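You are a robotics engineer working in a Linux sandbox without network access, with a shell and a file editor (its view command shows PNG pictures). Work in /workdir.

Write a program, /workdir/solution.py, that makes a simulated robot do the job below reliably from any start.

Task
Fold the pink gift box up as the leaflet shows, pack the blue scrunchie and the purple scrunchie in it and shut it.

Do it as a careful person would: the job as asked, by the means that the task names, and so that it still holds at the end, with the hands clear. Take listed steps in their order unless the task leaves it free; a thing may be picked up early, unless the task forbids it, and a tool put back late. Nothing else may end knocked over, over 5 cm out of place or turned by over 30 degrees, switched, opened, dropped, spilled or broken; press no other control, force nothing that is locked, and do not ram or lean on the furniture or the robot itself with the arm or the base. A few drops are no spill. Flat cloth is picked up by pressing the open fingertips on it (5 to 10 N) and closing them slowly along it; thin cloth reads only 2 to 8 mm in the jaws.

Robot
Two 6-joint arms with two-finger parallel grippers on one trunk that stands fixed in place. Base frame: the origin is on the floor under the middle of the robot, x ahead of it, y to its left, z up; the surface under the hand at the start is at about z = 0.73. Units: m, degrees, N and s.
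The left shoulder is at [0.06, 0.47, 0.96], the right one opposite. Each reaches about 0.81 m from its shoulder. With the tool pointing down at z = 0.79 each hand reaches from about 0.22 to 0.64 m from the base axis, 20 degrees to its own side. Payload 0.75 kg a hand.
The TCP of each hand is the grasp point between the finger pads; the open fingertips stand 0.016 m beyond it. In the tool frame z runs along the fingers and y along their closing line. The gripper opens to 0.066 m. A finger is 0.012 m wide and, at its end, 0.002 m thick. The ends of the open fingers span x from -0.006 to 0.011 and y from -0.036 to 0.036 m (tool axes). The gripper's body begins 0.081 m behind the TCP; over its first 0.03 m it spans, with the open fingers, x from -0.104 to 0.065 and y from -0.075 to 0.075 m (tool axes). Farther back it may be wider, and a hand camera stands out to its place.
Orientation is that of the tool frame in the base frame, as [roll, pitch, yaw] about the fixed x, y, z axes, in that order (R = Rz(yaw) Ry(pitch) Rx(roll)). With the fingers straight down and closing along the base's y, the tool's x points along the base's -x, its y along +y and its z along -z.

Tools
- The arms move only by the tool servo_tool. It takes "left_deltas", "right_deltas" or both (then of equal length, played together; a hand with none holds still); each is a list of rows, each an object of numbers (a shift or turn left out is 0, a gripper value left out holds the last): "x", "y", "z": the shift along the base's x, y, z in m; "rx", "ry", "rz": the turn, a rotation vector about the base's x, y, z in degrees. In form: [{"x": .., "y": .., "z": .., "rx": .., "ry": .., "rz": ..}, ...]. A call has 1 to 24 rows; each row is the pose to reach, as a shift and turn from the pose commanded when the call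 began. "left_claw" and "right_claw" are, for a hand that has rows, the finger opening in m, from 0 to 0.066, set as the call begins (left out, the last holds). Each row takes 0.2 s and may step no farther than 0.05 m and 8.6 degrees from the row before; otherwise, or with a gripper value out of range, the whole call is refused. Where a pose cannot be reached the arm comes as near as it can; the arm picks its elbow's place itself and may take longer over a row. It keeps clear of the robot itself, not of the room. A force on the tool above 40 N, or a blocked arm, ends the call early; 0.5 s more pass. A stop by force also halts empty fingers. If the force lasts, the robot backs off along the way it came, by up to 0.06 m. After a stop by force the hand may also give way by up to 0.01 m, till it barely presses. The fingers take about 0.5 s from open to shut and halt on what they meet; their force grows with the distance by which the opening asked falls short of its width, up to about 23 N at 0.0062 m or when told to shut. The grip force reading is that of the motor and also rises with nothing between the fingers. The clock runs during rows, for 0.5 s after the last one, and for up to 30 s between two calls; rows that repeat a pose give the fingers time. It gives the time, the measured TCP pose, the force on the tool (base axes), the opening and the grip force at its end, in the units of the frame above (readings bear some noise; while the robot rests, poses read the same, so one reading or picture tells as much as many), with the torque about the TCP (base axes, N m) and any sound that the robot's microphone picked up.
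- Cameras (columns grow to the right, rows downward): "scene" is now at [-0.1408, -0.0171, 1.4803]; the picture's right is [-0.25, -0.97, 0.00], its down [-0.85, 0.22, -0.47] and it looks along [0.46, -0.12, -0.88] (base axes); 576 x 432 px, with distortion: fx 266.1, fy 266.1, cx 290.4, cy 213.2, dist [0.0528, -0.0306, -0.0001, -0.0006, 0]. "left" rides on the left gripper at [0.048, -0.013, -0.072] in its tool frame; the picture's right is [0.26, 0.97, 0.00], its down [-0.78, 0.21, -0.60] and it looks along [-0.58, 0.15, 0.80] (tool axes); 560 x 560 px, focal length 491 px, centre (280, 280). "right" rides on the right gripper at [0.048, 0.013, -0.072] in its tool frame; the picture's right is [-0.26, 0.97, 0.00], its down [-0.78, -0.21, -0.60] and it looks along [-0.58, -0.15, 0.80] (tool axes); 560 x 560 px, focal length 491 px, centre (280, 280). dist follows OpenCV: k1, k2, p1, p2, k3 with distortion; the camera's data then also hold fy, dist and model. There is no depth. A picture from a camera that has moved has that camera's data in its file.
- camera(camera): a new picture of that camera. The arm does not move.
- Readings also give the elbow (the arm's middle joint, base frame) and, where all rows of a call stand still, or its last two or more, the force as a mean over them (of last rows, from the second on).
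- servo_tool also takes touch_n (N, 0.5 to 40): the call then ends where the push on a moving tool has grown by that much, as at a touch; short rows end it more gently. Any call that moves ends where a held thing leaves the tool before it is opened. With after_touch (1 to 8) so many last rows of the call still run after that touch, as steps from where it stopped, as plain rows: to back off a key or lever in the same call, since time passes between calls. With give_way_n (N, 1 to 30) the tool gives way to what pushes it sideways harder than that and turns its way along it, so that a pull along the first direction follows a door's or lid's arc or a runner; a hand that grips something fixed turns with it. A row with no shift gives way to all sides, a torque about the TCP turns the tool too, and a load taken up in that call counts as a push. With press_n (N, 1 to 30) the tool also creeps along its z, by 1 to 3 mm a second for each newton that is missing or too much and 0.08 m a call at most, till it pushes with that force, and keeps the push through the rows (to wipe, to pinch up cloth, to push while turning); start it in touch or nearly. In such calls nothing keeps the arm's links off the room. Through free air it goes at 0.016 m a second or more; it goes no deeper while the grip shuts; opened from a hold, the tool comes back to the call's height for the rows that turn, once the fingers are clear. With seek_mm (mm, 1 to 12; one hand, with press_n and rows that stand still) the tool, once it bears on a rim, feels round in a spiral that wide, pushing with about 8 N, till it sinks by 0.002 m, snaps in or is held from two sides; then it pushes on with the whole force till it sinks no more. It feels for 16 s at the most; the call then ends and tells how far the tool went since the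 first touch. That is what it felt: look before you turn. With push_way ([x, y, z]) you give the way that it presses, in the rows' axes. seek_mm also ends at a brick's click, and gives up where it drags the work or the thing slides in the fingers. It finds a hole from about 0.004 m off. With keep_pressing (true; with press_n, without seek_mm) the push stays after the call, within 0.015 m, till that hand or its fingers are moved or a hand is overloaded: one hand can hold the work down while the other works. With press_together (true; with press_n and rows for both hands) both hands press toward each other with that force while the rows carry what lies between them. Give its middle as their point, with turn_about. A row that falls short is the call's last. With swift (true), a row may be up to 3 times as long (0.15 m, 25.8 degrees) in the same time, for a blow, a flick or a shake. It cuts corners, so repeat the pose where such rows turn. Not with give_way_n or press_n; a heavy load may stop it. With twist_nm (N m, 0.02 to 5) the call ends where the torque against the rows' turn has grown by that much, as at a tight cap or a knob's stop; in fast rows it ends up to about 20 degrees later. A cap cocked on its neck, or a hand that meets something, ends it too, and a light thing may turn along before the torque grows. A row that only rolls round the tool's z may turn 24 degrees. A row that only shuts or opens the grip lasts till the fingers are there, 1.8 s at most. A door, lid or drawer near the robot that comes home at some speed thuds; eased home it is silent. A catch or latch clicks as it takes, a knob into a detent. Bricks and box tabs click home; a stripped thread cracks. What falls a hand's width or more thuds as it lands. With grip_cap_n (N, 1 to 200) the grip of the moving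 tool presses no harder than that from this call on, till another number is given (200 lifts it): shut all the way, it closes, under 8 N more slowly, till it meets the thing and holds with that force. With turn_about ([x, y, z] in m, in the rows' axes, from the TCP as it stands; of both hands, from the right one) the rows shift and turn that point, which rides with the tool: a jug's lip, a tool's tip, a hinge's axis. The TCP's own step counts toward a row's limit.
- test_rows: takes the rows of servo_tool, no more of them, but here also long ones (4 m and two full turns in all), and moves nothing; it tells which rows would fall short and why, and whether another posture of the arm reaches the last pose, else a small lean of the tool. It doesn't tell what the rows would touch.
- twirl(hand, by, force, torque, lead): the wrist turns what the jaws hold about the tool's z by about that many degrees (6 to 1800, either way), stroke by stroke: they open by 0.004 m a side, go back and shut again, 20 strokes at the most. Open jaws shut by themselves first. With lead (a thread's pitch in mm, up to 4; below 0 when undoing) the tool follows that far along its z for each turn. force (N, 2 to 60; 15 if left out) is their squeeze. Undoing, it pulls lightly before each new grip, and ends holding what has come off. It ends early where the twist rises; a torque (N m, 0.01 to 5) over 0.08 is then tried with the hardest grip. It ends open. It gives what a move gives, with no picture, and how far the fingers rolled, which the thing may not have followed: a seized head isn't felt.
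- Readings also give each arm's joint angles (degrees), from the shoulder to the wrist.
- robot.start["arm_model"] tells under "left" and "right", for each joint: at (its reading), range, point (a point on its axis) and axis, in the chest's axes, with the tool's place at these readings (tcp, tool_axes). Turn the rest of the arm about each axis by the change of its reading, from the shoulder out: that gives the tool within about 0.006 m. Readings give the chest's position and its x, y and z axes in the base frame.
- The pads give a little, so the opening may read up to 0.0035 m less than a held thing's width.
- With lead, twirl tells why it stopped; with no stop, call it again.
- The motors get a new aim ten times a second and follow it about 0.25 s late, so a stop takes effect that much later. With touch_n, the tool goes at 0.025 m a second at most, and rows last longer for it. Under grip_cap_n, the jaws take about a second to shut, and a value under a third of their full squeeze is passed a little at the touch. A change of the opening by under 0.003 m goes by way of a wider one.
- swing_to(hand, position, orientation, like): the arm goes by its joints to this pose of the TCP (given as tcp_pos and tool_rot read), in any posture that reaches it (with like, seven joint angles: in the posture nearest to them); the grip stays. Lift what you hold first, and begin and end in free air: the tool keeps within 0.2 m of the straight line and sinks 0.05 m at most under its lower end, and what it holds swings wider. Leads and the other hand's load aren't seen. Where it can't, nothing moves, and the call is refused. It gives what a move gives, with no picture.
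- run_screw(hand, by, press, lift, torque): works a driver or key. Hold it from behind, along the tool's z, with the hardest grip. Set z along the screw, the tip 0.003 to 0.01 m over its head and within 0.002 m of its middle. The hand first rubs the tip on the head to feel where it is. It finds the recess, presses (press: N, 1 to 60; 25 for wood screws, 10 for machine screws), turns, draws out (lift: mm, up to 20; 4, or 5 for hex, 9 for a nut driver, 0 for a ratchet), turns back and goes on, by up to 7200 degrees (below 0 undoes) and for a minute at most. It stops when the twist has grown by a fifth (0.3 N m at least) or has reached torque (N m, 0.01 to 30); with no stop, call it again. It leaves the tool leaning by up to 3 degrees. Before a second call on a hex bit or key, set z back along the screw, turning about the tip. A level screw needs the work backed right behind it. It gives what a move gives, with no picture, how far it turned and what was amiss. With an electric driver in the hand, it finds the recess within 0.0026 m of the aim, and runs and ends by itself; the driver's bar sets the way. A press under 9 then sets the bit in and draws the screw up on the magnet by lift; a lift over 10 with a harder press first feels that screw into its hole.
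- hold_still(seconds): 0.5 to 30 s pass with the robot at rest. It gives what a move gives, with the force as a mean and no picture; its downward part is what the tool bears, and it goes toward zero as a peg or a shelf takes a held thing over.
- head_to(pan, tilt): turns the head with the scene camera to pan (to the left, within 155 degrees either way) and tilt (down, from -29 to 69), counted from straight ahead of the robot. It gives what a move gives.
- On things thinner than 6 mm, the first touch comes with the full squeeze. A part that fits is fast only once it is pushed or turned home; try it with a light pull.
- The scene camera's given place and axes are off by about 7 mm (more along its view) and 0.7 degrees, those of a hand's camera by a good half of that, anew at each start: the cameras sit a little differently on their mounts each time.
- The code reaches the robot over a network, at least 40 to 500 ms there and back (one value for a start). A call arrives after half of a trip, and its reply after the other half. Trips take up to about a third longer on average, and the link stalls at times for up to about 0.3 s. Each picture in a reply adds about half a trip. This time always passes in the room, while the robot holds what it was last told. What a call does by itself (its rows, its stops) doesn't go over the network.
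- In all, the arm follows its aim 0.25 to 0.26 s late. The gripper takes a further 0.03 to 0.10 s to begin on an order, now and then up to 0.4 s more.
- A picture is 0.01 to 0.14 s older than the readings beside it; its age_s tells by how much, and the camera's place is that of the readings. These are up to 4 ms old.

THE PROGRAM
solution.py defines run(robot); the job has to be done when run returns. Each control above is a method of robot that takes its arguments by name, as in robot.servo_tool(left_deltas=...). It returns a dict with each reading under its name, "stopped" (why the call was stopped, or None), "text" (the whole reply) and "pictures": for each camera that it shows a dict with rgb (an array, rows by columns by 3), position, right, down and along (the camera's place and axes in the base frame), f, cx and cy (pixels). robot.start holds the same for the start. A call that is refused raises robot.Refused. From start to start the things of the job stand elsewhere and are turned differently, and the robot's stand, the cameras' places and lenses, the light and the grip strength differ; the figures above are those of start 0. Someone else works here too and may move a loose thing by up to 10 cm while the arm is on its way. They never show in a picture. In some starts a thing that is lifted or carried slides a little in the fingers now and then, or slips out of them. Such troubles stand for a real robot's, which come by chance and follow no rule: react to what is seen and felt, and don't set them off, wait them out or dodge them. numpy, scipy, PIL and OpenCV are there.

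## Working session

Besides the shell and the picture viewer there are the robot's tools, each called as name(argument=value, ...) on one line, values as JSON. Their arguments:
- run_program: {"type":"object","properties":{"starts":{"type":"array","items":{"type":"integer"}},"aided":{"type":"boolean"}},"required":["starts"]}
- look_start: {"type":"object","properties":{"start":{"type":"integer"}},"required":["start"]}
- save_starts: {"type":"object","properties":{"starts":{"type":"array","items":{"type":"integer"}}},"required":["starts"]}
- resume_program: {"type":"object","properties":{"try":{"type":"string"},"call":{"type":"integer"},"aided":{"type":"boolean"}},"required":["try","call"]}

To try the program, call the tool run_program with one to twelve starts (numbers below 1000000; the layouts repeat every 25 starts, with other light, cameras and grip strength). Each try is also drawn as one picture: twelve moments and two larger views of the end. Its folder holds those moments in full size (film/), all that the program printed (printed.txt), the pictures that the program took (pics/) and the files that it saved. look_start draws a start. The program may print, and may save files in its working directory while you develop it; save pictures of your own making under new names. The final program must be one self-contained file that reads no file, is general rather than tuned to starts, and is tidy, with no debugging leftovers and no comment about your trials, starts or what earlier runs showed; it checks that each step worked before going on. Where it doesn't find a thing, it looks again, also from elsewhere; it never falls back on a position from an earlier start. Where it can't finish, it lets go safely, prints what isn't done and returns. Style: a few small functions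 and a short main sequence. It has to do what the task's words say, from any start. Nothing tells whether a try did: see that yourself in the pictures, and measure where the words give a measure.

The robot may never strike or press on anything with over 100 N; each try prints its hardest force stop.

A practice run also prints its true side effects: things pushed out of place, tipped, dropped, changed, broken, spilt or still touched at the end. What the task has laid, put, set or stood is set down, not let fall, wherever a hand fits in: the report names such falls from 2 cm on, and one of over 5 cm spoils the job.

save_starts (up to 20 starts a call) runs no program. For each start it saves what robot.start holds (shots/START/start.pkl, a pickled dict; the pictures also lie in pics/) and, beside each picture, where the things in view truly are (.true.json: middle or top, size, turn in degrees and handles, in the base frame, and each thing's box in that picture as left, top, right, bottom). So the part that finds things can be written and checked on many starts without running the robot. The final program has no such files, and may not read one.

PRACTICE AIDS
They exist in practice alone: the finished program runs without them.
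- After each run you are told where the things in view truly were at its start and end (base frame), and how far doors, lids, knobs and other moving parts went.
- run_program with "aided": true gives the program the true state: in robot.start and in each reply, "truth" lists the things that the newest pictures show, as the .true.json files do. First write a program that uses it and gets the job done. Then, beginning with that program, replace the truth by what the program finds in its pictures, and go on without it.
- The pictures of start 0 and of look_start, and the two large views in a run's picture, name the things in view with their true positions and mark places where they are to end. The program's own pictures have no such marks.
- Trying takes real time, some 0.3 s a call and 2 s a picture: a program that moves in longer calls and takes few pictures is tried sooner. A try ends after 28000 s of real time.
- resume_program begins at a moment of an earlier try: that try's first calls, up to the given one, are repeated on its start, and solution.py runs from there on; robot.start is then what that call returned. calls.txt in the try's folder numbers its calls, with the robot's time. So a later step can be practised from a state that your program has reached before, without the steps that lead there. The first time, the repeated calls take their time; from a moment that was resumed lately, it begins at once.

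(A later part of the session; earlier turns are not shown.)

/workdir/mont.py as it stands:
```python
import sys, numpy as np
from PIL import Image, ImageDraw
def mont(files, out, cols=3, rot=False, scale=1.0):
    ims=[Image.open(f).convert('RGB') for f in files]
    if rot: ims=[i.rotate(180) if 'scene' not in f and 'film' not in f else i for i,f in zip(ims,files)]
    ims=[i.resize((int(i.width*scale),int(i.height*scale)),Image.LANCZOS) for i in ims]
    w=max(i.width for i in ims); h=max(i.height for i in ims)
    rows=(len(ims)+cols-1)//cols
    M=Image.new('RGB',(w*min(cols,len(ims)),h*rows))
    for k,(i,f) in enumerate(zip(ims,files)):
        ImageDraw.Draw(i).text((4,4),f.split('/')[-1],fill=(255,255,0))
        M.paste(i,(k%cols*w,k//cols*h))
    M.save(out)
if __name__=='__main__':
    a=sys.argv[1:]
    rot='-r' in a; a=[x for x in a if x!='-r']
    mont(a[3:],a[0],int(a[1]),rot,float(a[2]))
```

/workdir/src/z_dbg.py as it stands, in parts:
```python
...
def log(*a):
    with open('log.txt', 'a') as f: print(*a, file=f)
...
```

```bash
cd /workdir && cat > l.sh <<'E'
D=$(ls -d runs/* | tail -1); [ -n "$1" ] && D=$(ls -d runs/*start$1 | tail -1); cat $D/log.txt | cut -c1-170
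E
sh l.sh; ls runs/048_start0/pics/*.png | wc -l; python3 mont.py tmp/a.png 8 0.36 $(ls runs/048_start0/pics/*.png | grep -v scene | tail -n +3 | head -40)
```

```text
search True (634, 1, 0) [409.8 -41.8  16.2]
7 look l [91 0 0] jump [3 3 -2] sd3.7 [409 -43 16] err[4 -1 0] 
9 look l [171 0 4] jump [4 -2 4] sd2.9 [406 -42 16] err[1 -0 0] 
11 look l [127 2 0] jump [-0 1 -0] sd2.1 [405 -42 17] err[0 -0 1] 
14 look l [87 0 0] jump [-1 0 0] sd2.4 [406 -42 17] err[1 0 1] 
fingers [1.2 2.4 1.9 1.9] [ 0.  -0.5 -1.   0.   0.   0.5  0.   0.  -1.   0.5  0.   0.   0.  -0.5  0.   0. ] [ 1.6 -0.3  0.2 -3.3  1.2 -0.2] [-2.5  0.8 -0.9  0.1  0.1  0. 
17 look r [94 0 0] jump [7 7 6] sd3.6 [406 -42 17] err[1 -0 1] 
19 look r [134 0 0] jump [-3 -0 -2] sd3.2 [408 -41 17] err[3 1 1] 
21 look r [97 0 0] jump [-1 -2 -1] sd2.2 [407 -42 17] err[2 0 1] 
24 look r [76 0 0] jump [-1 -1 -2] sd2.7 [408 -40 17] err[3 2 1] 
fingers [-4.5 -0.1 -1.   0.1] [0. 0. 0. 0. 0. 0. 3. 2. 0. 0. 0. 0. 0. 0. 0. 0.] [ 0.5 -0.  -0.1  0.  -2.3  0.6] [ 1.7  1.1 -0.  -0.1  0.   0.1]
benches 386.0 380.0
== 0 clearing the table call 26
scene blue [559.5 215.3] [ 563.  213. -127.]
clear blue [559.5 215.3] None
scene purple [ 510.2 -352.5] [ 506. -358.  -65.]
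clear purple [ 510.2 -352.5] None
== 1 the first side call 28
30 look r [144 0 0] jump [-1 -0 0] sd1.6 [409 -39 17] err[4 3 1] ns:-0/-0 
34 pin l[-1 0 -2] w0.0 F11 
36 look r [127 0 0] jump [-0 -0 0] sd2.2 [409 -38 17] err[4 4 1] 
  felt -1.8 bias 0.0
  felt 0.3 bias 1.8
45  shut r[-2 -0 0] w57.9 F12 
49  crimp 33 r[-3 0 -1] w54.4 F18 ns=42
54 look r [94 1 0] jump [-1 -0 0] sd2.9 [409 -37 17] err[4 5 1] ns:16/17 ns=17
60  swept r[-1 1 -1] w60.3 F21 nbe=-78 nfe=-77 ns=161
64 look r [63 2 0] jump [-2 4 0] sd2.6 [411 -39 18] err[5 2 1] ns:88/86 nbe=-38 nfe=-38 ns=86
== 2 the second side call 65
68 look r [132 1 0] jump [1 -1 0] sd1.2 [410 -40 18] err[4 1 1] 
71  pinch r[-2 0 -0] w2.0 F2 ns=89
76 look r [128 1 0] jump [2 1 0] sd1.4 [378 -40 -0] err[4 2 1] ns=87
78 look r [129 1 0] jump [-0 -0 -0] sd1.8 [379 -40 -0] err[5 2 1] fs:-0/0 
82 pin l[-1 0 -3] w0.0 F8 
84 look r [125 0 0] jump [1 -1 -0] sd2.4 [379 -40 -0] err[6 2 1] 
  felt -0.1 bias 1.8
  felt 0.4 bias 1.9
93  shut r[1 -1 0] w56.7 F4 
97  crimp 33 r[7 -9 -1] w46.1 F8 fs=36
98 STOP stopped in row 2 (right hand): the held thing left the tool; the commanded pose is now the measured one []
106 look r [138 0 4] jump [7 3 1] sd2.8 [375 -39 -2] err[7 3 2] fs:12/14 fs=14
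112  swept r[0 0 -0] w58.4 F25 fbe=-79 ffe=-78 fs=161
116 look r [88 1 4] jump [7 5 -1] sd2.1 [370 -40 -4] err[4 2 1] fs:87/86 fbe=-38 ffe=-38 fs=86
== 3 the front ears call 117
121 look r [130 1 1] jump [-3 -0 1] sd1.2 [372 -39 -4] err[5 3 1] ffe:-39/-38 
124  pinch l[-0 -2 -0] w2.0 F0 fbe=-10 fs=89
128  ear r[2 0 -0] w0.0 F-4 l[0 -1 2] w2.1 F-5 ffe=171
134 look r [78 27 0] jump [-2 1 -0] sd1.3 [373 -41 -4] err[4 3 0] ffe:90/92 fbe:-38/-22 fbe=-22 ffe=92
138 BADLOOK r [12 55 2] jump [0 -0 -0] sd26.6 [373 -41 -4] err[4 3 0] nfe:-37/-37 fbe:-38/-22 
search True (284, 1, 0) [369.6 -41.8  -3.4]
141 BADLOOK r [13 19 0] jump [0 0 0] sd26.7 [370 -42 -3] err[1 2 1] nfe:-37/-37 fbe:-38/-22 
search True (289, 1, 0) [369.6 -41.6  -3.3]
144 look r [47 16 1] jump [-3 -1 -1] sd1.1 [371 -41 -3] err[2 3 1] nfe:-37/-37 fbe:-38/-22 
147  pinch l[0 1 -1] w2.0 F5 nbe=-11 ns=90
151  ear r[0 0 0] w0.0 F-1 l[-0 -1 -0] w2.1 F3 nfe=172
157 BADLOOK r [12 28 4] jump [1 0 0] sd26.8 [371 -41 -3] err[4 5 2] nfe:90/94 nbe:-40/-22 fbe:-38/-22 nbe=-22 nfe=94 ns=87
search True (289, 4, 0) [369.3 -42.9  -3.8]
160 BADLOOK r [12 30 5] jump [0 0 0] sd26.6 [369 -43 -4] err[2 3 1] nfe:90/94 nbe:-40/-22 fbe:-38/-22 
search True (308, 6, 0) [369.  -42.9  -3.9]
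163 look r [44 11 1] jump [-2 -0 -0] sd1.1 [370 -43 -4] err[3 3 1] nfe:90/94 nbe:-40/-22 fbe:-38/-22 
== 4 the back ears call 163
167 look l [57 12 0] jump [0 -0 -0] sd1.1 [370 -42 -4] err[3 4 1] nbe:-40/-22 fbe:-35/-22 
170  pinch r[1 1 1] w2.0 F-6 
174  ear l[1 1 -1] w0.0 F-4 r[2 1 2] w2.1 F-5 fbe=170
180 look l [57 1 0] jump [-3 1 0] sd1.3 [371 -43 -5] err[3 2 1] nbe:-40/-22 fbe:90/92 fbe=92
184 BADLOOK l [19 13 1] jump [0 0 -0] sd26.7 [371 -43 -5] err[3 2 1] nbe:-40/-22 
search True (336, 3, 0) [369.9 -42.6  -4.5]
187 BADLOOK l [24 16 0] jump [0 0 0] sd26.6 [370 -43 -5] err[2 2 1] nbe:-40/-22 
search True (332, 3, 0) [369.7 -42.7  -4.5]
190 BADLOOK l [23 67 6] jump [0 0 0] sd26.5 [370 -43 -5] err[2 2 1] nbe:-39/-22 
search True (349, 9, 0) [369.7 -42.8  -4.6]
193 BADLOOK l [24 58 2] jump [0 0 0] sd26.5 [370 -43 -5] err[2 2 1] nbe:-39/-22 
search True (348, 7, 0) [369.7 -42.8  -4.5]
UNFINISHED the box could not be made out
47
```

View /workdir/tmp/a.png

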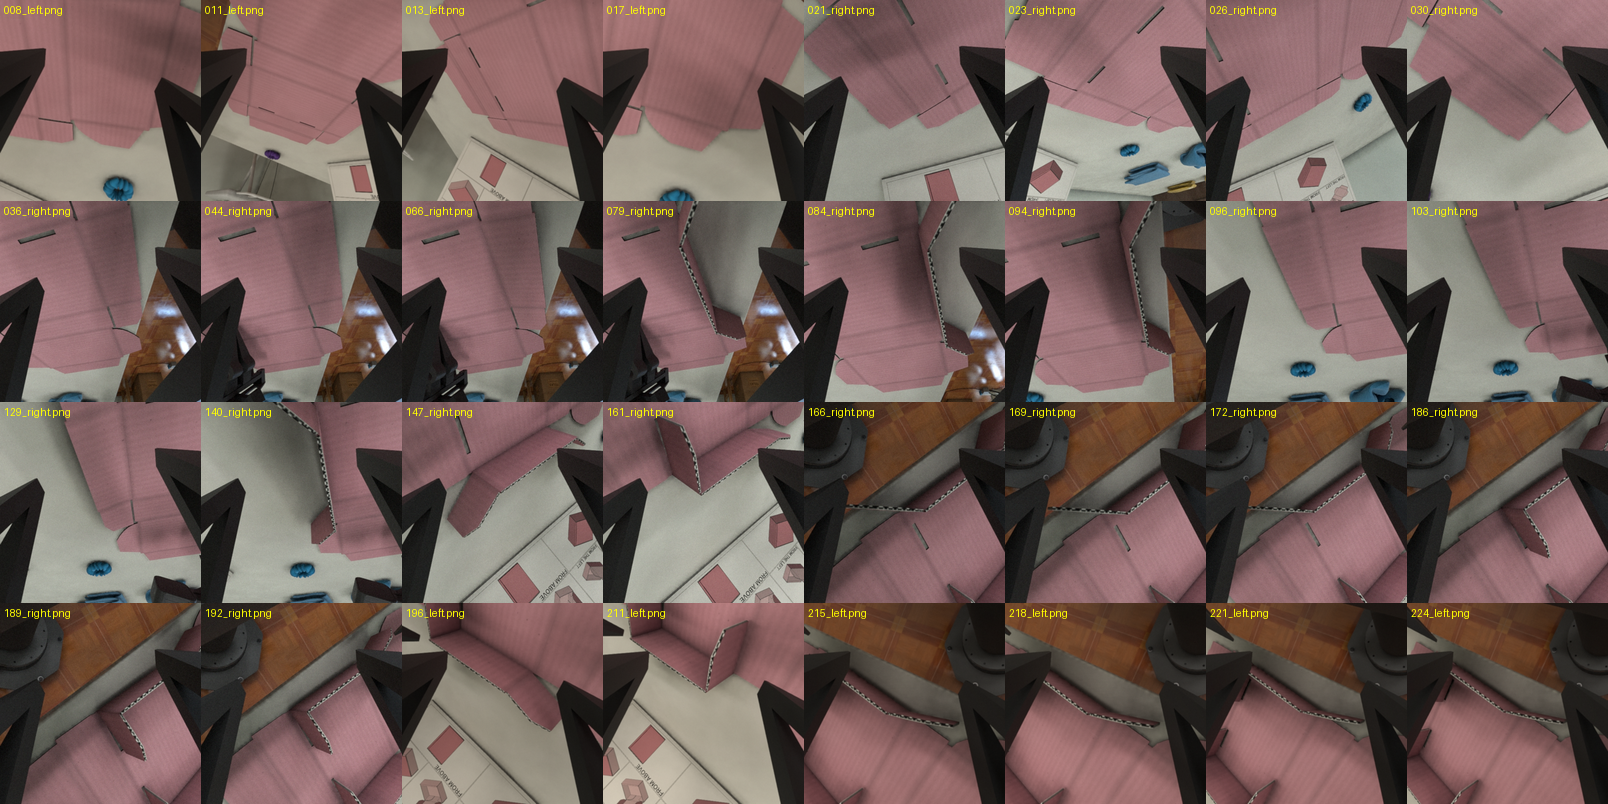

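```bash
cd /workdir; ls; wc -l src/*; cat src/a_base.py
```

```text
an1.py
an2.py
an3.py
an4.py
an5.py
b.sh
ba.py
ba2.py
body.py
build.py
dev.py
e.py
e_027.py
e_030.py
e_main.py
ed.py
flat.py
kin.py
l.sh
lib0.py
mock.py
mock2.py
mont.py
mot.py
ops.py
opt.py
opt2.py
pics
rect0.py
runs
shots
solution.py
src
start0
t1.py
tips.py
tmp
v.sh
  133 src/a_base.py
  352 src/b_eyes.py
  238 src/c_rig.py
  487 src/d_fold.py
  190 src/e_job.py
   49 src/z_dbg.py
 1449 total
"""Fold the gift box, pack both scrunchies in it and shut it.

Lengths are in mm, angles in degrees, and heights count from the table. Most poses are given in the box's frame:
x across the blank (away from the robot), y towards the lid, z up. If the lid lies to the robot's right, the whole
world is mirrored, so that "left" is always the hand at the lid and "right" the hand at the front wall.
"""
import re
from collections import namedtuple

import cv2
import numpy as np
from numpy.linalg import inv, norm
from scipy.ndimage import map_coordinates
from scipy.spatial.transform import Rotation


class Unfinished(Exception):
    """A step could not be done."""


# ---------------------------------------------------------------- geometry

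EX, EY, EZ = np.eye(3)
TABLE = np.array([0, 0, 730.0])


def sin(a):
    return np.sin(np.radians(a))


def cos(a):
    return np.cos(np.radians(a))


def atan(y, x):
    return np.degrees(np.arctan2(y, x))


def ray(a):
    return np.array([cos(a), sin(a)])


def rotm(v):
    return cv2.Rodrigues(np.radians(np.asarray(v, float)))[0]


def rotvec(R):
    return Rotation.from_matrix(R).as_rotvec(degrees=True)


def frame(p=(0, 0, 0), R=np.eye(3)):
    T = np.eye(4)
    T[:3, :3], T[:3, 3] = R, p
    return T


def shift(x=0, y=0, z=0):
    return frame((x, y, z))


def flat(x, y, yaw):
    return frame((x, y, 0), rotm(EZ * yaw))


def apply(T, points):
    return np.asarray(points, float) @ T[:3, :3].T + T[:3, 3]


def between(A, B):
    """Shift and turn that lead from pose A to pose B."""
    return np.r_[B[:3, 3] - A[:3, 3], rotvec(B[:3, :3] @ A[:3, :3].T)]


def steps(A, B, length, turn):
    """Number of steps from A to B, none longer than given."""
    d = between(A, B)
    return int(max(1, np.ceil(norm(d[:3]) / length), np.ceil(norm(d[3:]) / turn)))


def jacobian(f, x, columns, deltas):
    f0, J = f(x), []
    for i, d in zip(columns, deltas):
        moved = x.copy()
        moved[i] += d
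        J.append((f(moved) - f0) / d)
    return np.array(J).T


# ---------------------------------------------------------------- arm model

SHOULDER = {'left': np.array([60, 470, 230.0]), 'right': np.array([60, -470, 230.0])}
OTHER = {'left': 'right', 'right': 'left'}
SIGNS = {'left': np.array([-1, 1, 1, -1, 1, -1]), 'right': np.ones(6)}
LINKS = [((0, 0, 0), EZ), ((0, 0, 0), EY), ((60, 0, 300), EY), ((0, 0, 300), EZ), ((0, 0, 0), EY), ((0, 0, 0), EZ)]
WRIST, TIP = 199.7, 19.0  # wrist to TCP, TCP to fingertips
STIFFNESS = np.radians([180, 250, 400, 65, 105, 12])  # N m a degree


def chain(name, q):
    """Frames of the six joints."""
    frames = [frame(SHOULDER[name])]
    for (offset, axis), angle in zip(LINKS, q):
        frames.append(frames[-1] @ frame(offset, rotm(axis * angle)))
    return np.array(frames[1:])


def tcp(name, q):
    return chain(name, q)[-1] @ shift(z=WRIST)


def joints_for(name, T):
    w = apply(T, (0, 0, -WRIST)) - SHOULDER[name]
    d, upper, fore, bend = norm(w), np.hypot(60, 300), 300, atan(60, 300)
    if d > upper + fore - 5:
        raise Unfinished('a pose is out of reach')
    at_shoulder = np.degrees(np.arccos((upper ** 2 + d * d - fore ** 2) / (2 * upper * d)))
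    at_elbow = np.degrees(np.arccos((upper ** 2 + fore ** 2 - d * d) / (2 * upper * fore)))
    q = [atan(w[1], w[0]), atan(norm(w[:2]), w[2]) - at_shoulder - bend, 180 - at_elbow + bend]
    M = (rotm(EZ * q[0]) @ rotm(EY * (q[1] + q[2]))).T @ T[:3, :3]
    return np.array(q + [atan(M[1, 2], M[0, 2]), atan(norm(M[:2, 2]), M[2, 2]), atan(M[2, 1], -M[2, 0])])


def torques(frames, point, force):
    return np.array([np.cross(point - T[:3, 3], force) @ T[:3, :3] @ axis for T, (_, axis) in zip(frames, LINKS)]) / 1e3


def gravity(frames):
    shoulder, elbow, wrist = frames[1:4, :3, 3]
    masses = ((0.8, shoulder + 0.65 * (elbow - shoulder), 2), (0.75, (elbow + wrist) / 2, 3),
              (0.9, apply(frames[-1], (0, 0, 0.4 * WRIST)), 5))
    return sum(torques(frames, centre, -9.81 * mass * EZ) * (np.arange(6) < n) for mass, centre, n in masses)
```

```bash
cd /workdir; cat src/b_eyes.py
```

```text
# ---------------------------------------------------------------- the blank

CARD, WALL = 3.0, 50.5  # thickness of the card, height of the folded walls' upper creases
Panel = namedtuple('Panel', 'parent crease out outline')


def both_halves(*half):
    return [*half, *[(-x, y) for x, y in half[::-1]]]


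def blank_panels():
    panels = {
        'base': Panel(None, (0, 0), (0, 1), both_halves((86.5, -64.1), (86.5, 64.1))),
        'front': Panel('base', (0, -64.1), (0, -1), both_halves((89, -64.1), (89, -112.9))),
        'top': Panel('front', (0, -112.9), (0, -1), both_halves((85, -112.9), (85, -119.9))),
        'inner': Panel('top', (0, -119.9), (0, -1), both_halves((83, -119.9), (80.5, -166.7))),
        'back': Panel('base', (0, 64.1), (0, 1), both_halves((87, 64.1), (87, 113.1))),
        'lid': Panel('back', (0, 113.1), (0, 1), both_halves((82, 113.1), (82, 231.1))),
        'flap': Panel('lid', (0, 231.1), (0, 1), both_halves((76, 231.1), (65.7, 270.4)))}
    far = {
        'side': Panel('base', (86.5, 0), (1, 0), [(86.5, -60.7), (135.5, -60.7), (135.5, 60.7), (86.5, 60.7)]),
        'front ear': Panel('side', (0, -60.7), (0, -1),
                           [(90, -60.7), (133.3, -60.7), (133, -101), (123.5, -120), (90, -120)]),
        'back ear': Panel('side', (0, 60.7), (0, 1), [(90, 60.7), (133.3, 60.7), (133, 97.5), (123.5, 116), (90, 116)]),
        'wing': Panel('lid', (82, 0), (1, 0), [(82, 223.5), (122.6, 207.7), (122.4, 163), (113.2, 144.9),
                                               (102.6, 130.3), (92.6, 121.8), (82, 118.8)]),
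        'tab': Panel('inner', (0, -166.7), (0, -1), [(32, -166.7), (65, -166.7), (65, -169.6), (32, -169.6)])}
    for side, flip in (('near ', np.array([-1, 1])), ('far ', np.array([1, 1]))):
        for name, p in far.items():
            parent = side + p.parent if p.parent in far else p.parent
            panels[side + name] = Panel(parent, p.crease * flip, p.out * flip, p.outline * flip)
    return panels


def outline_points():
    """Points on both faces' outlines, the edges' directions there and the panels that they belong to."""
    rows = []
    for k, panel in enumerate(PANELS.values()):
        corners = np.array(panel.outline, float)
        for a, b in zip(corners, np.roll(corners, 1, axis=0)):
            length = norm(b - a)
            for t in np.linspace(0, 1, int(length / 4) + 1, endpoint=False):
                rows += [(*(a + (b - a) * t), z, 1, *((b - a) / length), 0, 0, k, t > 0) for z in (0, CARD)]
    rows = np.array(rows)
    return rows[:, :4], rows[:, 4:8], rows[:, 8].astype(int), rows[:, 9] > 0


PANELS = blank_panels()
POINTS, TANGENTS, OWNER, OFF_CORNER = outline_points()
FOLD = {name: i for i, name in enumerate(PANELS)}


def panel_frames(box, folds):
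    frames = {None: box}
    for (name, p), angle in zip(PANELS.items(), folds):
        R, crease = rotm((p.out[1] * angle, -p.out[0] * angle, 0)), np.array([*p.crease, CARD / 2])
        frames[name] = frames[p.parent] @ frame(crease - R @ crease, R)
    return np.array([frames[name] for name in PANELS])


def placed(frames, chosen=slice(None), points=POINTS):
    return np.einsum('nij,nj->ni', frames[OWNER[chosen]], points[chosen])[:, :3]


# ---------------------------------------------------------------- pictures

class Shot:
    """A picture with its camera's data and its pixels sorted by colour."""

    def __init__(self, name, picture, mirror, q, white):
        self.name, self.q = name, q
        self.f, self.centre = picture['f'], np.array([picture['cx'], picture['cy']])
        self.dist = picture.get('dist', np.zeros(5))
        axes = np.array([picture[k] for k in ('right', 'down', 'along')]).T
        self.pose = frame(mirror @ (np.array(picture['position']) * 1e3 - TABLE), mirror @ axes)
        self.blur = 2 if name == 'scene' else 4
        rgb = cv2.GaussianBlur(picture['rgb'].astype(np.float32), (0, 0), self.blur / 4) + 6
        self.light = rgb.mean(-1) / np.percentile(rgb.mean(-1), 95)
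        red, blue = np.log(rgb[..., 0] / rgb[..., 1]), np.log(rgb[..., 2] / rgb[..., 1])
        grey = (np.abs(red - 0.02) < 0.14) & (np.abs(blue + 0.08) < 0.14) & (self.light > 0.65)
        self.white = (np.median(red[grey]), np.median(blue[grey])) if grey.mean() > 0.05 else white
        red, blue = red - self.white[0], blue - self.white[1]
        self.red = red
        self.pink = (red > 0.16) & (red < 0.7) & (blue > 0.15 * red - 0.06) & (blue < 0.7 * red + 0.04) & (self.light > 0.3)
        self.table = (np.abs(red) < 0.12) & (np.abs(blue) < 0.13) & (self.light > 0.52)
        self.colour = {'blue': (red < -0.3) & (blue > 0.12) & (self.light > 0.12),
                       'purple': (red > 0.13) & (blue > 0.3) & (blue > red) & (self.light > 0.12)}

    def project(self, camera, points):
        """Pixels and depths of points."""
        P = (points - camera[:3, 3]) @ camera[:3, :3]
        xy = P[..., :2] / np.maximum(P[..., 2:], 5)
        r2 = np.minimum((xy ** 2).sum(-1, keepdims=True), 2.5)
        return xy * (1 + self.dist[0] * r2 + self.dist[1] * r2 * r2) * self.f + self.centre, P[..., 2]

    def drop(self, camera, pixels, height):
        """Where the rays of these pixels reach that height."""
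        seen = xy = (pixels - self.centre) / self.f
        for _ in range(4):
            r2 = (xy ** 2).sum(-1, keepdims=True)
            xy = seen / (1 + self.dist[0] * r2 + self.dist[1] * r2 * r2)
        rays = np.c_[xy, np.ones(len(xy))] @ camera[:3, :3].T
        return camera[:2, 3] + rays[:, :2] * (camera[2, 3] - height) / np.maximum(-rays[:, 2:], 1e-3)

    def fingertip(self, near):
        """The upper inner corner of the dark finger near that pixel."""
        u, v = np.maximum(near.astype(int) - 70, 0)
        patch = self.light[v:v + 140, u:u + 140]
        dark = (patch < np.percentile(patch, [10, 65]).mean()).astype(np.uint8)
        _, labels, stats, _ = cv2.connectedComponentsWithStats(cv2.morphologyEx(dark, cv2.MORPH_OPEN, np.ones((3, 3))))
        rows, columns = np.nonzero(labels == np.r_[0, stats[1:, cv2.CC_STAT_AREA]].argmax())
        k = np.argmin(rows + 0.7 * np.sign(near[0] - self.centre[0]) * columns)
        return np.array([u + columns[k], v + rows[k]])

    def edges(self, pixels, normals, reach):
        """Offsets along the normals to the next step from card to table (nan where there is none)."""
        k, half = self.blur, self.blur // 4 + 1
        s = np.arange(-reach, reach + 1)
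        line = pixels[:, None] + normals[:, None] * np.arange(-reach - k, reach + k + 1)[:, None]
        red, pink, table = sample(self.red, line, 1), sample(self.pink, line), sample(self.table, line)
        fall = red[:, k - half:-k - half] - red[:, k + half:red.shape[1] - k + half]
        score = np.maximum(fall, 0) * pink[:, :-2 * k] * table[:, 2 * k:]
        best = s[(score * (1 - 0.5 * np.abs(s) / reach)).argmax(1)]
        weight = score ** 2 * (np.abs(s - best[:, None]) <= 2)
        return np.where(score.max(1) > 0.05, weight @ s / (weight.sum(1) + 1e-9), np.nan)


def sample(image, pixels, order=0):
    return map_coordinates(image, [pixels[..., 1], pixels[..., 0]], order=order)


def painted(shape, pixels, seen):
    """The area that the panels cover."""
    mask = np.zeros(shape, np.uint8)
    for k in range(len(PANELS)):
        corners = pixels[(OWNER == k) & seen]
        if len(corners) > 2:
            cv2.fillConvexPoly(mask, cv2.convexHull((corners * 8).round().astype(np.int32)), 1, shift=3)
    return mask > 0


# ---------------------------------------------------------------- tracking

JOINTS = {'left': np.r_[0:6], 'right': np.r_[6:12]}  # lasting errors of the joints' readings
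PLAY = {'left': np.r_[12:18], 'right': np.r_[18:24]}  # their part that changes with the posture
MOUNT = {'left': np.r_[24:30], 'right': np.r_[30:36], 'scene': np.r_[36:42]}
BOX, FOLDS = np.r_[42:45], np.r_[45:45 + len(PANELS)]
SPREAD = np.r_[[2] * 12, [0.15] * 12, ([3] * 3 + [0.4] * 3) * 2, 7, 7, 10, [0.7] * 3, 10, 10, 2, [0.1] * len(PANELS)]
RIGID = [FOLD[name] for name in ('base', 'near tab', 'far tab')]


class Eyes:
    """One Gaussian estimate of the box's place, its folds, and the errors of the arms and cameras."""

    def __init__(self):
        self.x, self.P = np.zeros(len(SPREAD)), np.diag(SPREAD ** 2)
        self.touched = False

    def box(self):
        return flat(*self.x[BOX])

    def fold(self, name):
        return self.x[FOLDS[FOLD[name]]]

    def panels(self, x=None):
        x = self.x if x is None else x
        return panel_frames(flat(*x[BOX]), x[FOLDS])

    def assume(self, index, value, spread):
        self.x[index] = value
        self.P[index, :] = self.P[:, index] = 0
        self.P[index, index] = np.square(spread)

    def expect(self, name, angle, spread=8):
        self.assume(FOLDS[FOLD[name]], angle, spread)

    def stir(self):
        """The box has been touched, so it and its folds may have moved a little."""
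        folds = np.where(np.abs(self.x[FOLDS]) > 5, 2, 0.3)
        folds[RIGID] = 0
        self.P[BOX, BOX] += np.square([3, 3, 1.5])
        self.P[FOLDS, FOLDS] += folds ** 2
        self.touched = False

    def errors(self, name, x=None):
        x = self.x if x is None else x
        return x[JOINTS[name]] + x[PLAY[name]]

    def camera(self, shot, x=None):
        x = self.x if x is None else x
        mount = x[MOUNT[shot.name]]
        T = shot.pose @ frame(mount[:3], rotm(mount[3:]))
        if shot.name == 'scene':
            return T
        return tcp(shot.name, shot.q + self.errors(shot.name, x)) @ inv(tcp(shot.name, shot.q)) @ T

    def contour(self, shot, x):
        """The outline points that border on free table, with their pixels, outward normals and pixels a mm."""
        frames, camera = self.panels(x), self.camera(shot, x)
        points = placed(frames)
        pixels, depth = shot.project(camera, points)
        mask = painted(shot.pink.shape, pixels, depth > 15)
        along = shot.project(camera, points + placed(frames, points=TANGENTS))[0] - pixels
        normals = along[:, ::-1] * [1, -1] / (norm(along, axis=1, keepdims=True) + 1e-9)
        normals[sample(mask, pixels + normals * 3)] *= -1
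        zoom = shot.f / np.maximum(depth, 15)
        free = [~sample(mask, pixels + normals * d) for d in (1.6, 2 + zoom[:, None], 2 + 4 * zoom[:, None])]
        inside = ((pixels > 6) & (pixels < np.array(mask.shape[::-1]) - 6)).all(1) & (depth > 30)
        inside &= sample(mask, pixels - normals * 3) & (norm(along, axis=1) > 0.25 * zoom)
        chosen = np.flatnonzero(np.all(free, 0) & inside & OFF_CORNER)
        return chosen, pixels[chosen], normals[chosen], zoom[chosen]

    def solve(self, x, H, misses, noise, scale):
        """A robust Kalman step from x, where the measurements miss by that much."""
        prior, step = inv(self.P), np.zeros(len(x))
        for _ in range(6):
            weight = 1 / (1 + ((misses - H @ step) / scale) ** 2) / noise ** 2
            information = prior + H.T @ (weight[:, None] * H)
            step = np.linalg.solve(information, prior @ (self.x - x) + H.T @ (weight * misses))
        return x + step, inv(information)

    def slopes(self, shot, x, f):
        columns = np.r_[MOUNT[shot.name], JOINTS.get(shot.name, []), BOX, FOLDS].astype(int)
        H = np.zeros((len(f(x)), len(x)))
        H[:, columns] = jacobian(f, x, columns, [0.01] * len(columns))
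        if shot.name != 'scene':
            H[:, PLAY[shot.name]] = H[:, JOINTS[shot.name]]
        return H

    def align(self, shot, x, reach):
        """Draws the model's outline onto the picture's edges, searching ever closer."""
        P = self.P
        for reach in [int(reach * 0.6 ** k) + shot.blur for k in range(7)]:
            chosen, pixels, normals, zoom = self.contour(shot, x)
            misses = shot.edges(pixels, normals, reach)
            ok = np.isfinite(misses)
            if ok.sum() < 8:
                break
            H = self.slopes(shot, x, lambda y: (
                shot.project(self.camera(shot, y), placed(self.panels(y), chosen[ok]))[0] * normals[ok]).sum(1))
            x, P = self.solve(x, H, misses[ok], 1.2 * zoom[ok] + 1.5, max(reach / 5, shot.blur / 2))
        return x, P

    def agreement(self, shot, x):
        """Numbers of outline points that the picture bears out and that it contradicts."""
        _, pixels, normals, zoom = self.contour(shot, x)
        reach = normals * (1.5 + 2.5 * zoom[:, None])
        good = sample(shot.pink, pixels - reach) & sample(shot.table, pixels + reach)
        bad = sample(shot.table, pixels - reach) | sample(shot.pink, pixels + reach)
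        return good.sum(), bad.sum()

    def mismatch(self, shot, x):
        pixels, depth = shot.project(self.camera(shot, x), placed(self.panels(x)))
        return np.where(painted(shot.pink.shape, pixels, depth > 15), shot.table, shot.pink).sum()

    def scan(self, shot, x, name):
        """x with that fold at the angle that fits best; among equals, the one nearest to the expected."""
        index, trials = FOLDS[FOLD[name]], []
        middle = placed(self.panels(x), OWNER == FOLD[name]).mean(0)
        zoom = shot.f / norm(self.camera(shot, x)[:3, 3] - middle)
        for angle in np.arange(0, 121, 4):
            y = x.copy()
            y[index] = angle
            trials.append((self.mismatch(shot, y) / zoom ** 2 + 1.5 * abs(angle - self.x[index]), y))
        return min(trials, key=lambda t: t[0])[1]

    def fit(self, shot, doubted):
        reach = 5 if shot.name == 'scene' else 50
        x, P = self.align(shot, self.x, reach)
        for name in doubted:
            y = self.scan(shot, x, name)
            if np.abs(y - x).max() > 8:
                y, Q = self.align(shot, np.where(y == x, self.x, y), reach)
                if self.mismatch(shot, y) < self.mismatch(shot, x):
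                    x, P = y, Q
        return x, (P + P.T) / 2

    def see(self, shot, doubted=()):
        """Takes a picture into the estimate, unless the model cannot be made to fit it."""
        if self.touched:
            self.stir()
        if shot.name != 'scene':
            self.assume(PLAY[shot.name], 0, SPREAD[PLAY[shot.name]])
        for _ in range(2):
            x, P = self.fit(shot, doubted)
            good, bad = self.agreement(shot, x)
            step = (x - self.x)[:FOLDS[0]]
            surprise = step @ np.linalg.solve(self.P[:FOLDS[0], :FOLDS[0]], step)
            self.last = int(good), int(bad), int(surprise)  #D
            if good >= 15 and bad < 0.4 * good and surprise < 50:
                self.x, self.P = x, P
                return True
            self.P[BOX, BOX] += np.square([15, 15, 5])
        return False

    def see_fingers(self, shots):
        """Learns from the wide open fingertips' inner corners how the camera sits on its hand."""
        shot = shots[-1]

        def shown(x):
            hand = tcp(shot.name, shot.q + self.errors(shot.name, x))
            return shot.project(self.camera(shot, x), apply(hand, [(7.5, 34, TIP), (7.5, -34, TIP)]))[0].ravel()

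        guess = shown(self.x)
        found = np.array([np.r_[s.fingertip(guess[:2]), s.fingertip(guess[2:])] for s in shots])
        middle = np.median(found, axis=0)
        self.last = middle - guess, found - middle  #D
        if not ((np.abs(found - middle) < 4).sum(0) > 1).all() or np.abs(middle - guess).max() > 68:
            return False
        self.x, self.P = self.solve(self.x, self.slopes(shot, self.x, shown), middle - guess, np.full(4, 2.0), 50)
        return True

    def table_view(self, shot, image, cell=4):
        """An image as it falls on the table, and the places of its cells."""
        places = np.stack(np.meshgrid(np.arange(0, 900, cell), np.arange(-640, 640, cell), indexing='ij'), -1)
        pixels = shot.project(self.camera(shot), np.dstack([places, 0 * places[..., 0]]))[0]
        return sample(image.astype(np.float32), pixels, 1), places

    def search(self, shot, yaws, cell=4, half=90):
        """Searches the whole scene picture for the box as it is now folded."""
        view, places = self.table_view(shot, 1.0 * shot.pink - 0.7 * shot.table, cell)
        view, best = np.pad(view, half), (-np.inf, None)
        eye = self.camera(shot)[:3, 3] - [*self.x[BOX][:2], 0]
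        for yaw in yaws:
            points = placed(panel_frames(flat(0, 0, yaw), self.x[FOLDS]))
            shadow = eye[:2] + (points[:, :2] - eye[:2]) * eye[2] / (eye[2] - points[:, 2:])
            mask = painted((2 * half + 1,) * 2, shadow[:, ::-1] / cell + half, points[:, 2] < 1e3).astype(np.float32)
            score = cv2.matchTemplate(view, 2 * mask - cv2.dilate(mask, np.ones((9, 9))), cv2.TM_CCORR)
            if score.max() > best[0]:
                best = score.max(), (*places[np.unravel_index(score.argmax(), score.shape)], yaw)
        before = self.x.copy(), self.P.copy()
        self.assume(BOX, best[1], SPREAD[BOX])
        if self.see(shot):
            return True
        self.x, self.P = before
        return False

    def scrunchie(self, shot, colour):
        """The middle of a whole ring of that colour and the right size, or None."""
        mask = cv2.morphologyEx(shot.colour[colour].astype(np.uint8), cv2.MORPH_CLOSE, np.ones((3, 3)))
        found = []
        for outline in cv2.findContours(mask, cv2.RETR_EXTERNAL, cv2.CHAIN_APPROX_NONE)[0]:
            pixels = outline[:, 0].astype(float)
            if len(pixels) < 16 or pixels.min() < 1 or (pixels > np.array(mask.shape[::-1]) - 2).any():
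                continue
            hull = cv2.convexHull(shot.drop(self.camera(shot), pixels, 9.5).astype(np.float32))
            middle, size, _ = cv2.fitEllipse(hull) if len(hull) > 5 else ((0, 0), (0, 0), 0)
            if 42 < min(size) and max(size) < 85 and 150 < middle[0] < 850 and abs(middle[1]) < 650:
                found.append((np.abs(np.subtract(size, 58)).sum(), middle))
        return np.array(min(found)[1]) if found else None
```

```bash
cd /workdir; cat src/c_rig.py
```

```text
# ---------------------------------------------------------------- the robot

OPEN, FULL_GRIP = 66, 200


def leaning(x, y, camera=180):
    """Fingers down, leaning towards +x and +y by these angles, with the camera on the side of that azimuth."""
    along = np.array([sin(x) / cos(x), sin(y) / cos(y), -1])
    along /= norm(along)
    across = np.array([sin(camera), -cos(camera), 0])
    across -= along * (across @ along)
    across /= norm(across)
    return np.c_[np.cross(across, along), across, along]


def pointing(x, y, z, R):
    """The pose that puts the middle of the fingertips there."""
    return frame((x, y, z), R) @ shift(x=-2.5)


def above(pose, height):
    return shift(z=max(0, height - pose[2, 3])) @ pose


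class Hand:
    """An arm with soft joints, aimed so that sag, friction and a wanted push are allowed for."""

    def __init__(self, rig, name, reply):
        self.rig, self.eyes, self.name = rig, rig.eyes, name
        self.real = name if rig.mirror[1, 1] > 0 else OTHER[name]
        self.load, self.trim, self.drift = np.zeros(3), np.zeros(6), np.zeros(6)
        self.claw, self.bias = OPEN, 0.0
        self.read(reply)
        self.goal = self.sent = self.command = self.q

    def read(self, reply):
        """Takes the joint angles, refined by the more finely read tool position."""
        M = self.rig.mirror
        q = np.delete(reply[self.real + '_joint angles'], 2) * SIGNS[self.name]
        R = Rotation.from_euler('xyz', reply[self.real + '_tool_rot'], degrees=True).as_matrix()
        seen = frame(M @ (np.array(reply[self.real + '_tcp_pos']) * 1e3 - TABLE), M @ R @ M)
        weight = np.repeat([0.4, 1], 3)

        def error(joints):
            return between(seen, tcp(self.name, joints)) * weight

        J = jacobian(error, q, range(6), [0.01] * 6)
        self.q = q - np.linalg.solve(J.T @ J + np.eye(6), J.T @ error(q))
        self.width = reply[self.real + '_width'] * 1e3
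        self.force = M @ reply[self.real + '_contact_force']  #D

    def pose(self, q):
        """The fingertips' pose in the box's frame."""
        return inv(self.eyes.box()) @ shift(z=self.bias) @ tcp(self.name, q + self.eyes.errors(self.name)) @ shift(z=TIP)

    def at(self):
        return self.pose(self.q)

    def aim(self):
        return self.pose(self.goal)

    def solve(self, pose):
        T = shift(z=-self.bias) @ self.eyes.box() @ pose @ shift(z=-TIP)
        return joints_for(self.name, T) - self.eyes.errors(self.name)

    def drive(self, q):
        """The joint command that brings the arm to q."""
        frames = chain(self.name, q)
        weight, push = gravity(frames), torques(frames, apply(frames[-1], (0, 0, WRIST + TIP)), self.load)
        self.goal, q = q, q + self.trim + push / STIFFNESS
        self.drift, self.sent = np.clip(self.drift + (q - self.sent) / 0.1, -1, 1), q
        sag = [0, -0.2 - 0.155 * weight[1], -0.08 * weight[2], -2.4 * weight[3], -0.12, 0]
        friction = [0.15, 0.43 + 0.09 * abs(weight[1] - push[1]), 0.42, 0.05, 0.18, 0.15]
        return q + sag + friction * self.drift

    def swing(self, q):
        """Sends the arm to q outright, which also makes its command known."""
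        self.trim, self.load, self.sent = np.zeros(6), np.zeros(3), self.q
        self.command = self.drive(q)
        T, M = tcp(self.name, self.command), self.rig.mirror
        try:
            self.rig.take(self.rig.robot.swing_to(
                hand=self.real, position=((M @ T[:3, 3] + TABLE) / 1e3).tolist(),
                orientation=Rotation.from_matrix(M @ T[:3, :3] @ M).as_euler('xyz', degrees=True).tolist(),
                like=np.insert(self.command * SIGNS[self.name], 2, 0).tolist()))
        except self.rig.robot.Refused:
            log('swing refused', self.name)  #D
            self.sent = self.q
            self.command = self.drive(self.q)

    def line(self, poses, step=20):
        path, A = [], self.aim()
        for B in poses:
            d, n = between(A, B), steps(A, B, step, 4)
            path += [self.solve(frame(A[:3, 3] + d[:3] * k / n, rotm(d[3:] * k / n) @ A[:3, :3])) for k in range(1, n + 1)]
            A = B
        return path

    def go(self, *poses, load=None, claw=None, cap=None, fix=0, step=20):
        """Moves in straight lines. load: the push in N, downwards or a vector; fix: mm of lag to make up for."""
        self.trim = self.trim + 0.9 * (self.goal - self.q) if fix else np.zeros(6)
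        self.trim *= min(1, fix / (1e-9 + norm(between(self.aim(), self.pose(self.goal + self.trim))[:3])))
        if load is not None:
            self.load = self.eyes.box()[:3, :3] @ (load if np.ndim(load) else -load * EZ)
        if claw is not None:
            self.claw = claw
        self.eyes.touched = True
        return self.rig.play({self: self.line(poses, step)}, **({'grip_cap_n': cap} if cap else {}))

    def stay(self, rows=2, **options):
        return self.go(*[self.aim()] * rows, **options)

    def rise(self, height=80):
        pose = self.aim()
        if pose[2, 3] < height - 15 or self.load.any():
            self.go(pose, above(pose, min(height, pose[2, 3] + 8)), above(pose, height), load=0)

    def travel(self, pose, claw=None, height=80):
        """Goes to a pose by way of that height."""
        self.rise(height)
        a, b = self.goal, self.solve(above(pose, height))
        n = max(steps(self.aim(), self.pose(b), 28, 5.5), int(np.abs(b - a).max() / 6) + 1)
        self.trim, self.claw = np.zeros(6), self.claw if claw is None else claw
        floor = min(self.aim()[2, 3], height)
        path = [self.solve(above(self.pose(a + (b - a) * k / n), floor)) for k in range(1, n)]
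        if not self.rig.play({self: path + [b, b]}):
            raise Unfinished('the %s arm was stopped on its way' % self.real)
        if pose[2, 3] < height:
            self.go(pose)

    def park(self, x=290, height=80):
        spot = frame((x, np.sign(SHOULDER[self.name][1]) * 400, 200), leaning(10, 0))
        self.travel(inv(self.eyes.box()) @ spot, height=height)

    def inspect(self, pose, *doubted, height=80):
        """Looks at the box from a pose, following it if it has been moved."""
        for attempt in range(4):
            self.travel(shift(z=25 * (attempt // 2)) @ pose, OPEN, height)
            before, shot = self.eyes.box(), self.rig.shoot(self.name)
            aim = self.aim()  #D
            seen = self.eyes.see(shot, doubted)
            seen_log(self, seen, aim, doubted)  #D
            if not seen:
                self.rig.find_box()
            elif norm(between(before, self.eyes.box())[:3]) < 20:
                return shot
        raise Unfinished('the box could not be made out')


class Rig:
    """Both hands and the cameras."""

    def __init__(self, robot, reply, mirrored=False):
        self.robot, self.reply, self.eyes = robot, reply, Eyes()
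        self.mirror = np.diag([1.0, -1.0 if mirrored else 1.0, 1.0])
        self.left, self.right = self.hands = [Hand(self, name, reply) for name in SHOULDER]
        self.white = dict.fromkeys(MOUNT, (0.02, -0.08))
        self.clicked = False
        for hand in self.hands:
            hand.swing(hand.q)

    def take(self, reply):
        self.reply, self.clicked = reply, self.clicked or 'click' in reply['text']
        for hand in self.hands:
            hand.read(reply)
        took(reply)  #D

    def shoot(self, name):
        hand = getattr(self, name, None)
        real = hand.real if hand else name
        reply = self.robot.camera(camera=real)
        took(reply)  #D
        shot = Shot(name, reply['pictures'][real], self.mirror, hand.q if hand else None, self.white[name])
        self.white[name] = shot.white
        return shot

    def views(self):
        """Scene pictures: as things stand, then with the hands out of the way, then with the head turned."""
        yield self.shoot('scene')
        for x, pan in ((290, None), (400, 15), (260, -15)):
            for hand in self.hands:
                hand.park(x, 150)
            if pan:
                self.take(self.robot.head_to(pan=pan, tilt=58))
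            yield self.shoot('scene')

    def find_box(self, turn=40):
        for shot in self.views():
            found = self.eyes.search(shot, self.eyes.x[BOX][2] + np.arange(-turn, turn, 4))
            log('search', found, self.eyes.last, self.eyes.x[BOX])  #D
            if found:
                return shot
        raise Unfinished('the box was not found')

    def rows(self, paths):
        """Joint commands in steps that the robot takes, each with the index of the waypoint it leads to."""
        rows, old = [], [hand.command for hand in paths]
        for i in range(max(map(len, paths.values()))):
            new = [hand.drive(path[min(i, len(path) - 1)]) for hand, path in paths.items()]
            n = max(steps(tcp(hand.name, a), tcp(hand.name, b), 40, 7.5) for hand, a, b in zip(paths, old, new))
            rows += [(i, [a + (b - a) * k / n for a, b in zip(old, new)]) for k in range(1, n + 1)]
            old = new
        return rows

    def send(self, hands, rows, options):
        m, arguments = self.mirror[1, 1], dict(options)
        for k, hand in enumerate(hands):
            start, hand.command = tcp(hand.name, hand.command), rows[-1][1][k]
            deltas = [between(start, tcp(hand.name, row[k])) * [1e-3, m * 1e-3, 1e-3, m, 1, m] for _, row in rows]
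            arguments[hand.real + '_deltas'] = [dict(zip(('x', 'y', 'z', 'rx', 'ry', 'rz'), d.tolist())) for d in deltas]
            arguments[hand.real + '_claw'] = float(hand.claw) / 1e3
        self.take(self.robot.servo_tool(**arguments))
        return self.reply['stopped'] or ('out of reach' if 'out of reach' in self.reply['text'] else None)

    def play(self, paths, again=True, **options):
        """Runs joint paths; False if the robot stopped. Card that slides out of the jaws is no reason to stop."""
        rows = self.rows(paths)
        for k in range(0, len(rows), 24):
            why = self.send(paths, rows[k:k + 24], options)
            if why:
                self.recover(paths)
                row = re.search(r'row (\d+)', why)
                if not (again and row and 'left the tool' in why):
                    return False
                i = rows[min(k + int(row.group(1)), len(rows)) - 1][0]
                return self.play({h: path[min(i, len(path) - 1):] for h, path in paths.items()}, False, **options)
        return True

    def recover(self, moving):
        """A stop resets both arms' commands: sets them anew and lets a holding hand press again."""
        for hand in sorted(self.hands, key=lambda h: h in moving):
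            goal, load = hand.goal, hand.load
            hand.swing(hand.q)
            hand.load = load
            if hand not in moving:
                self.send([hand], self.rows({hand: [goal] * 2}), {})
```

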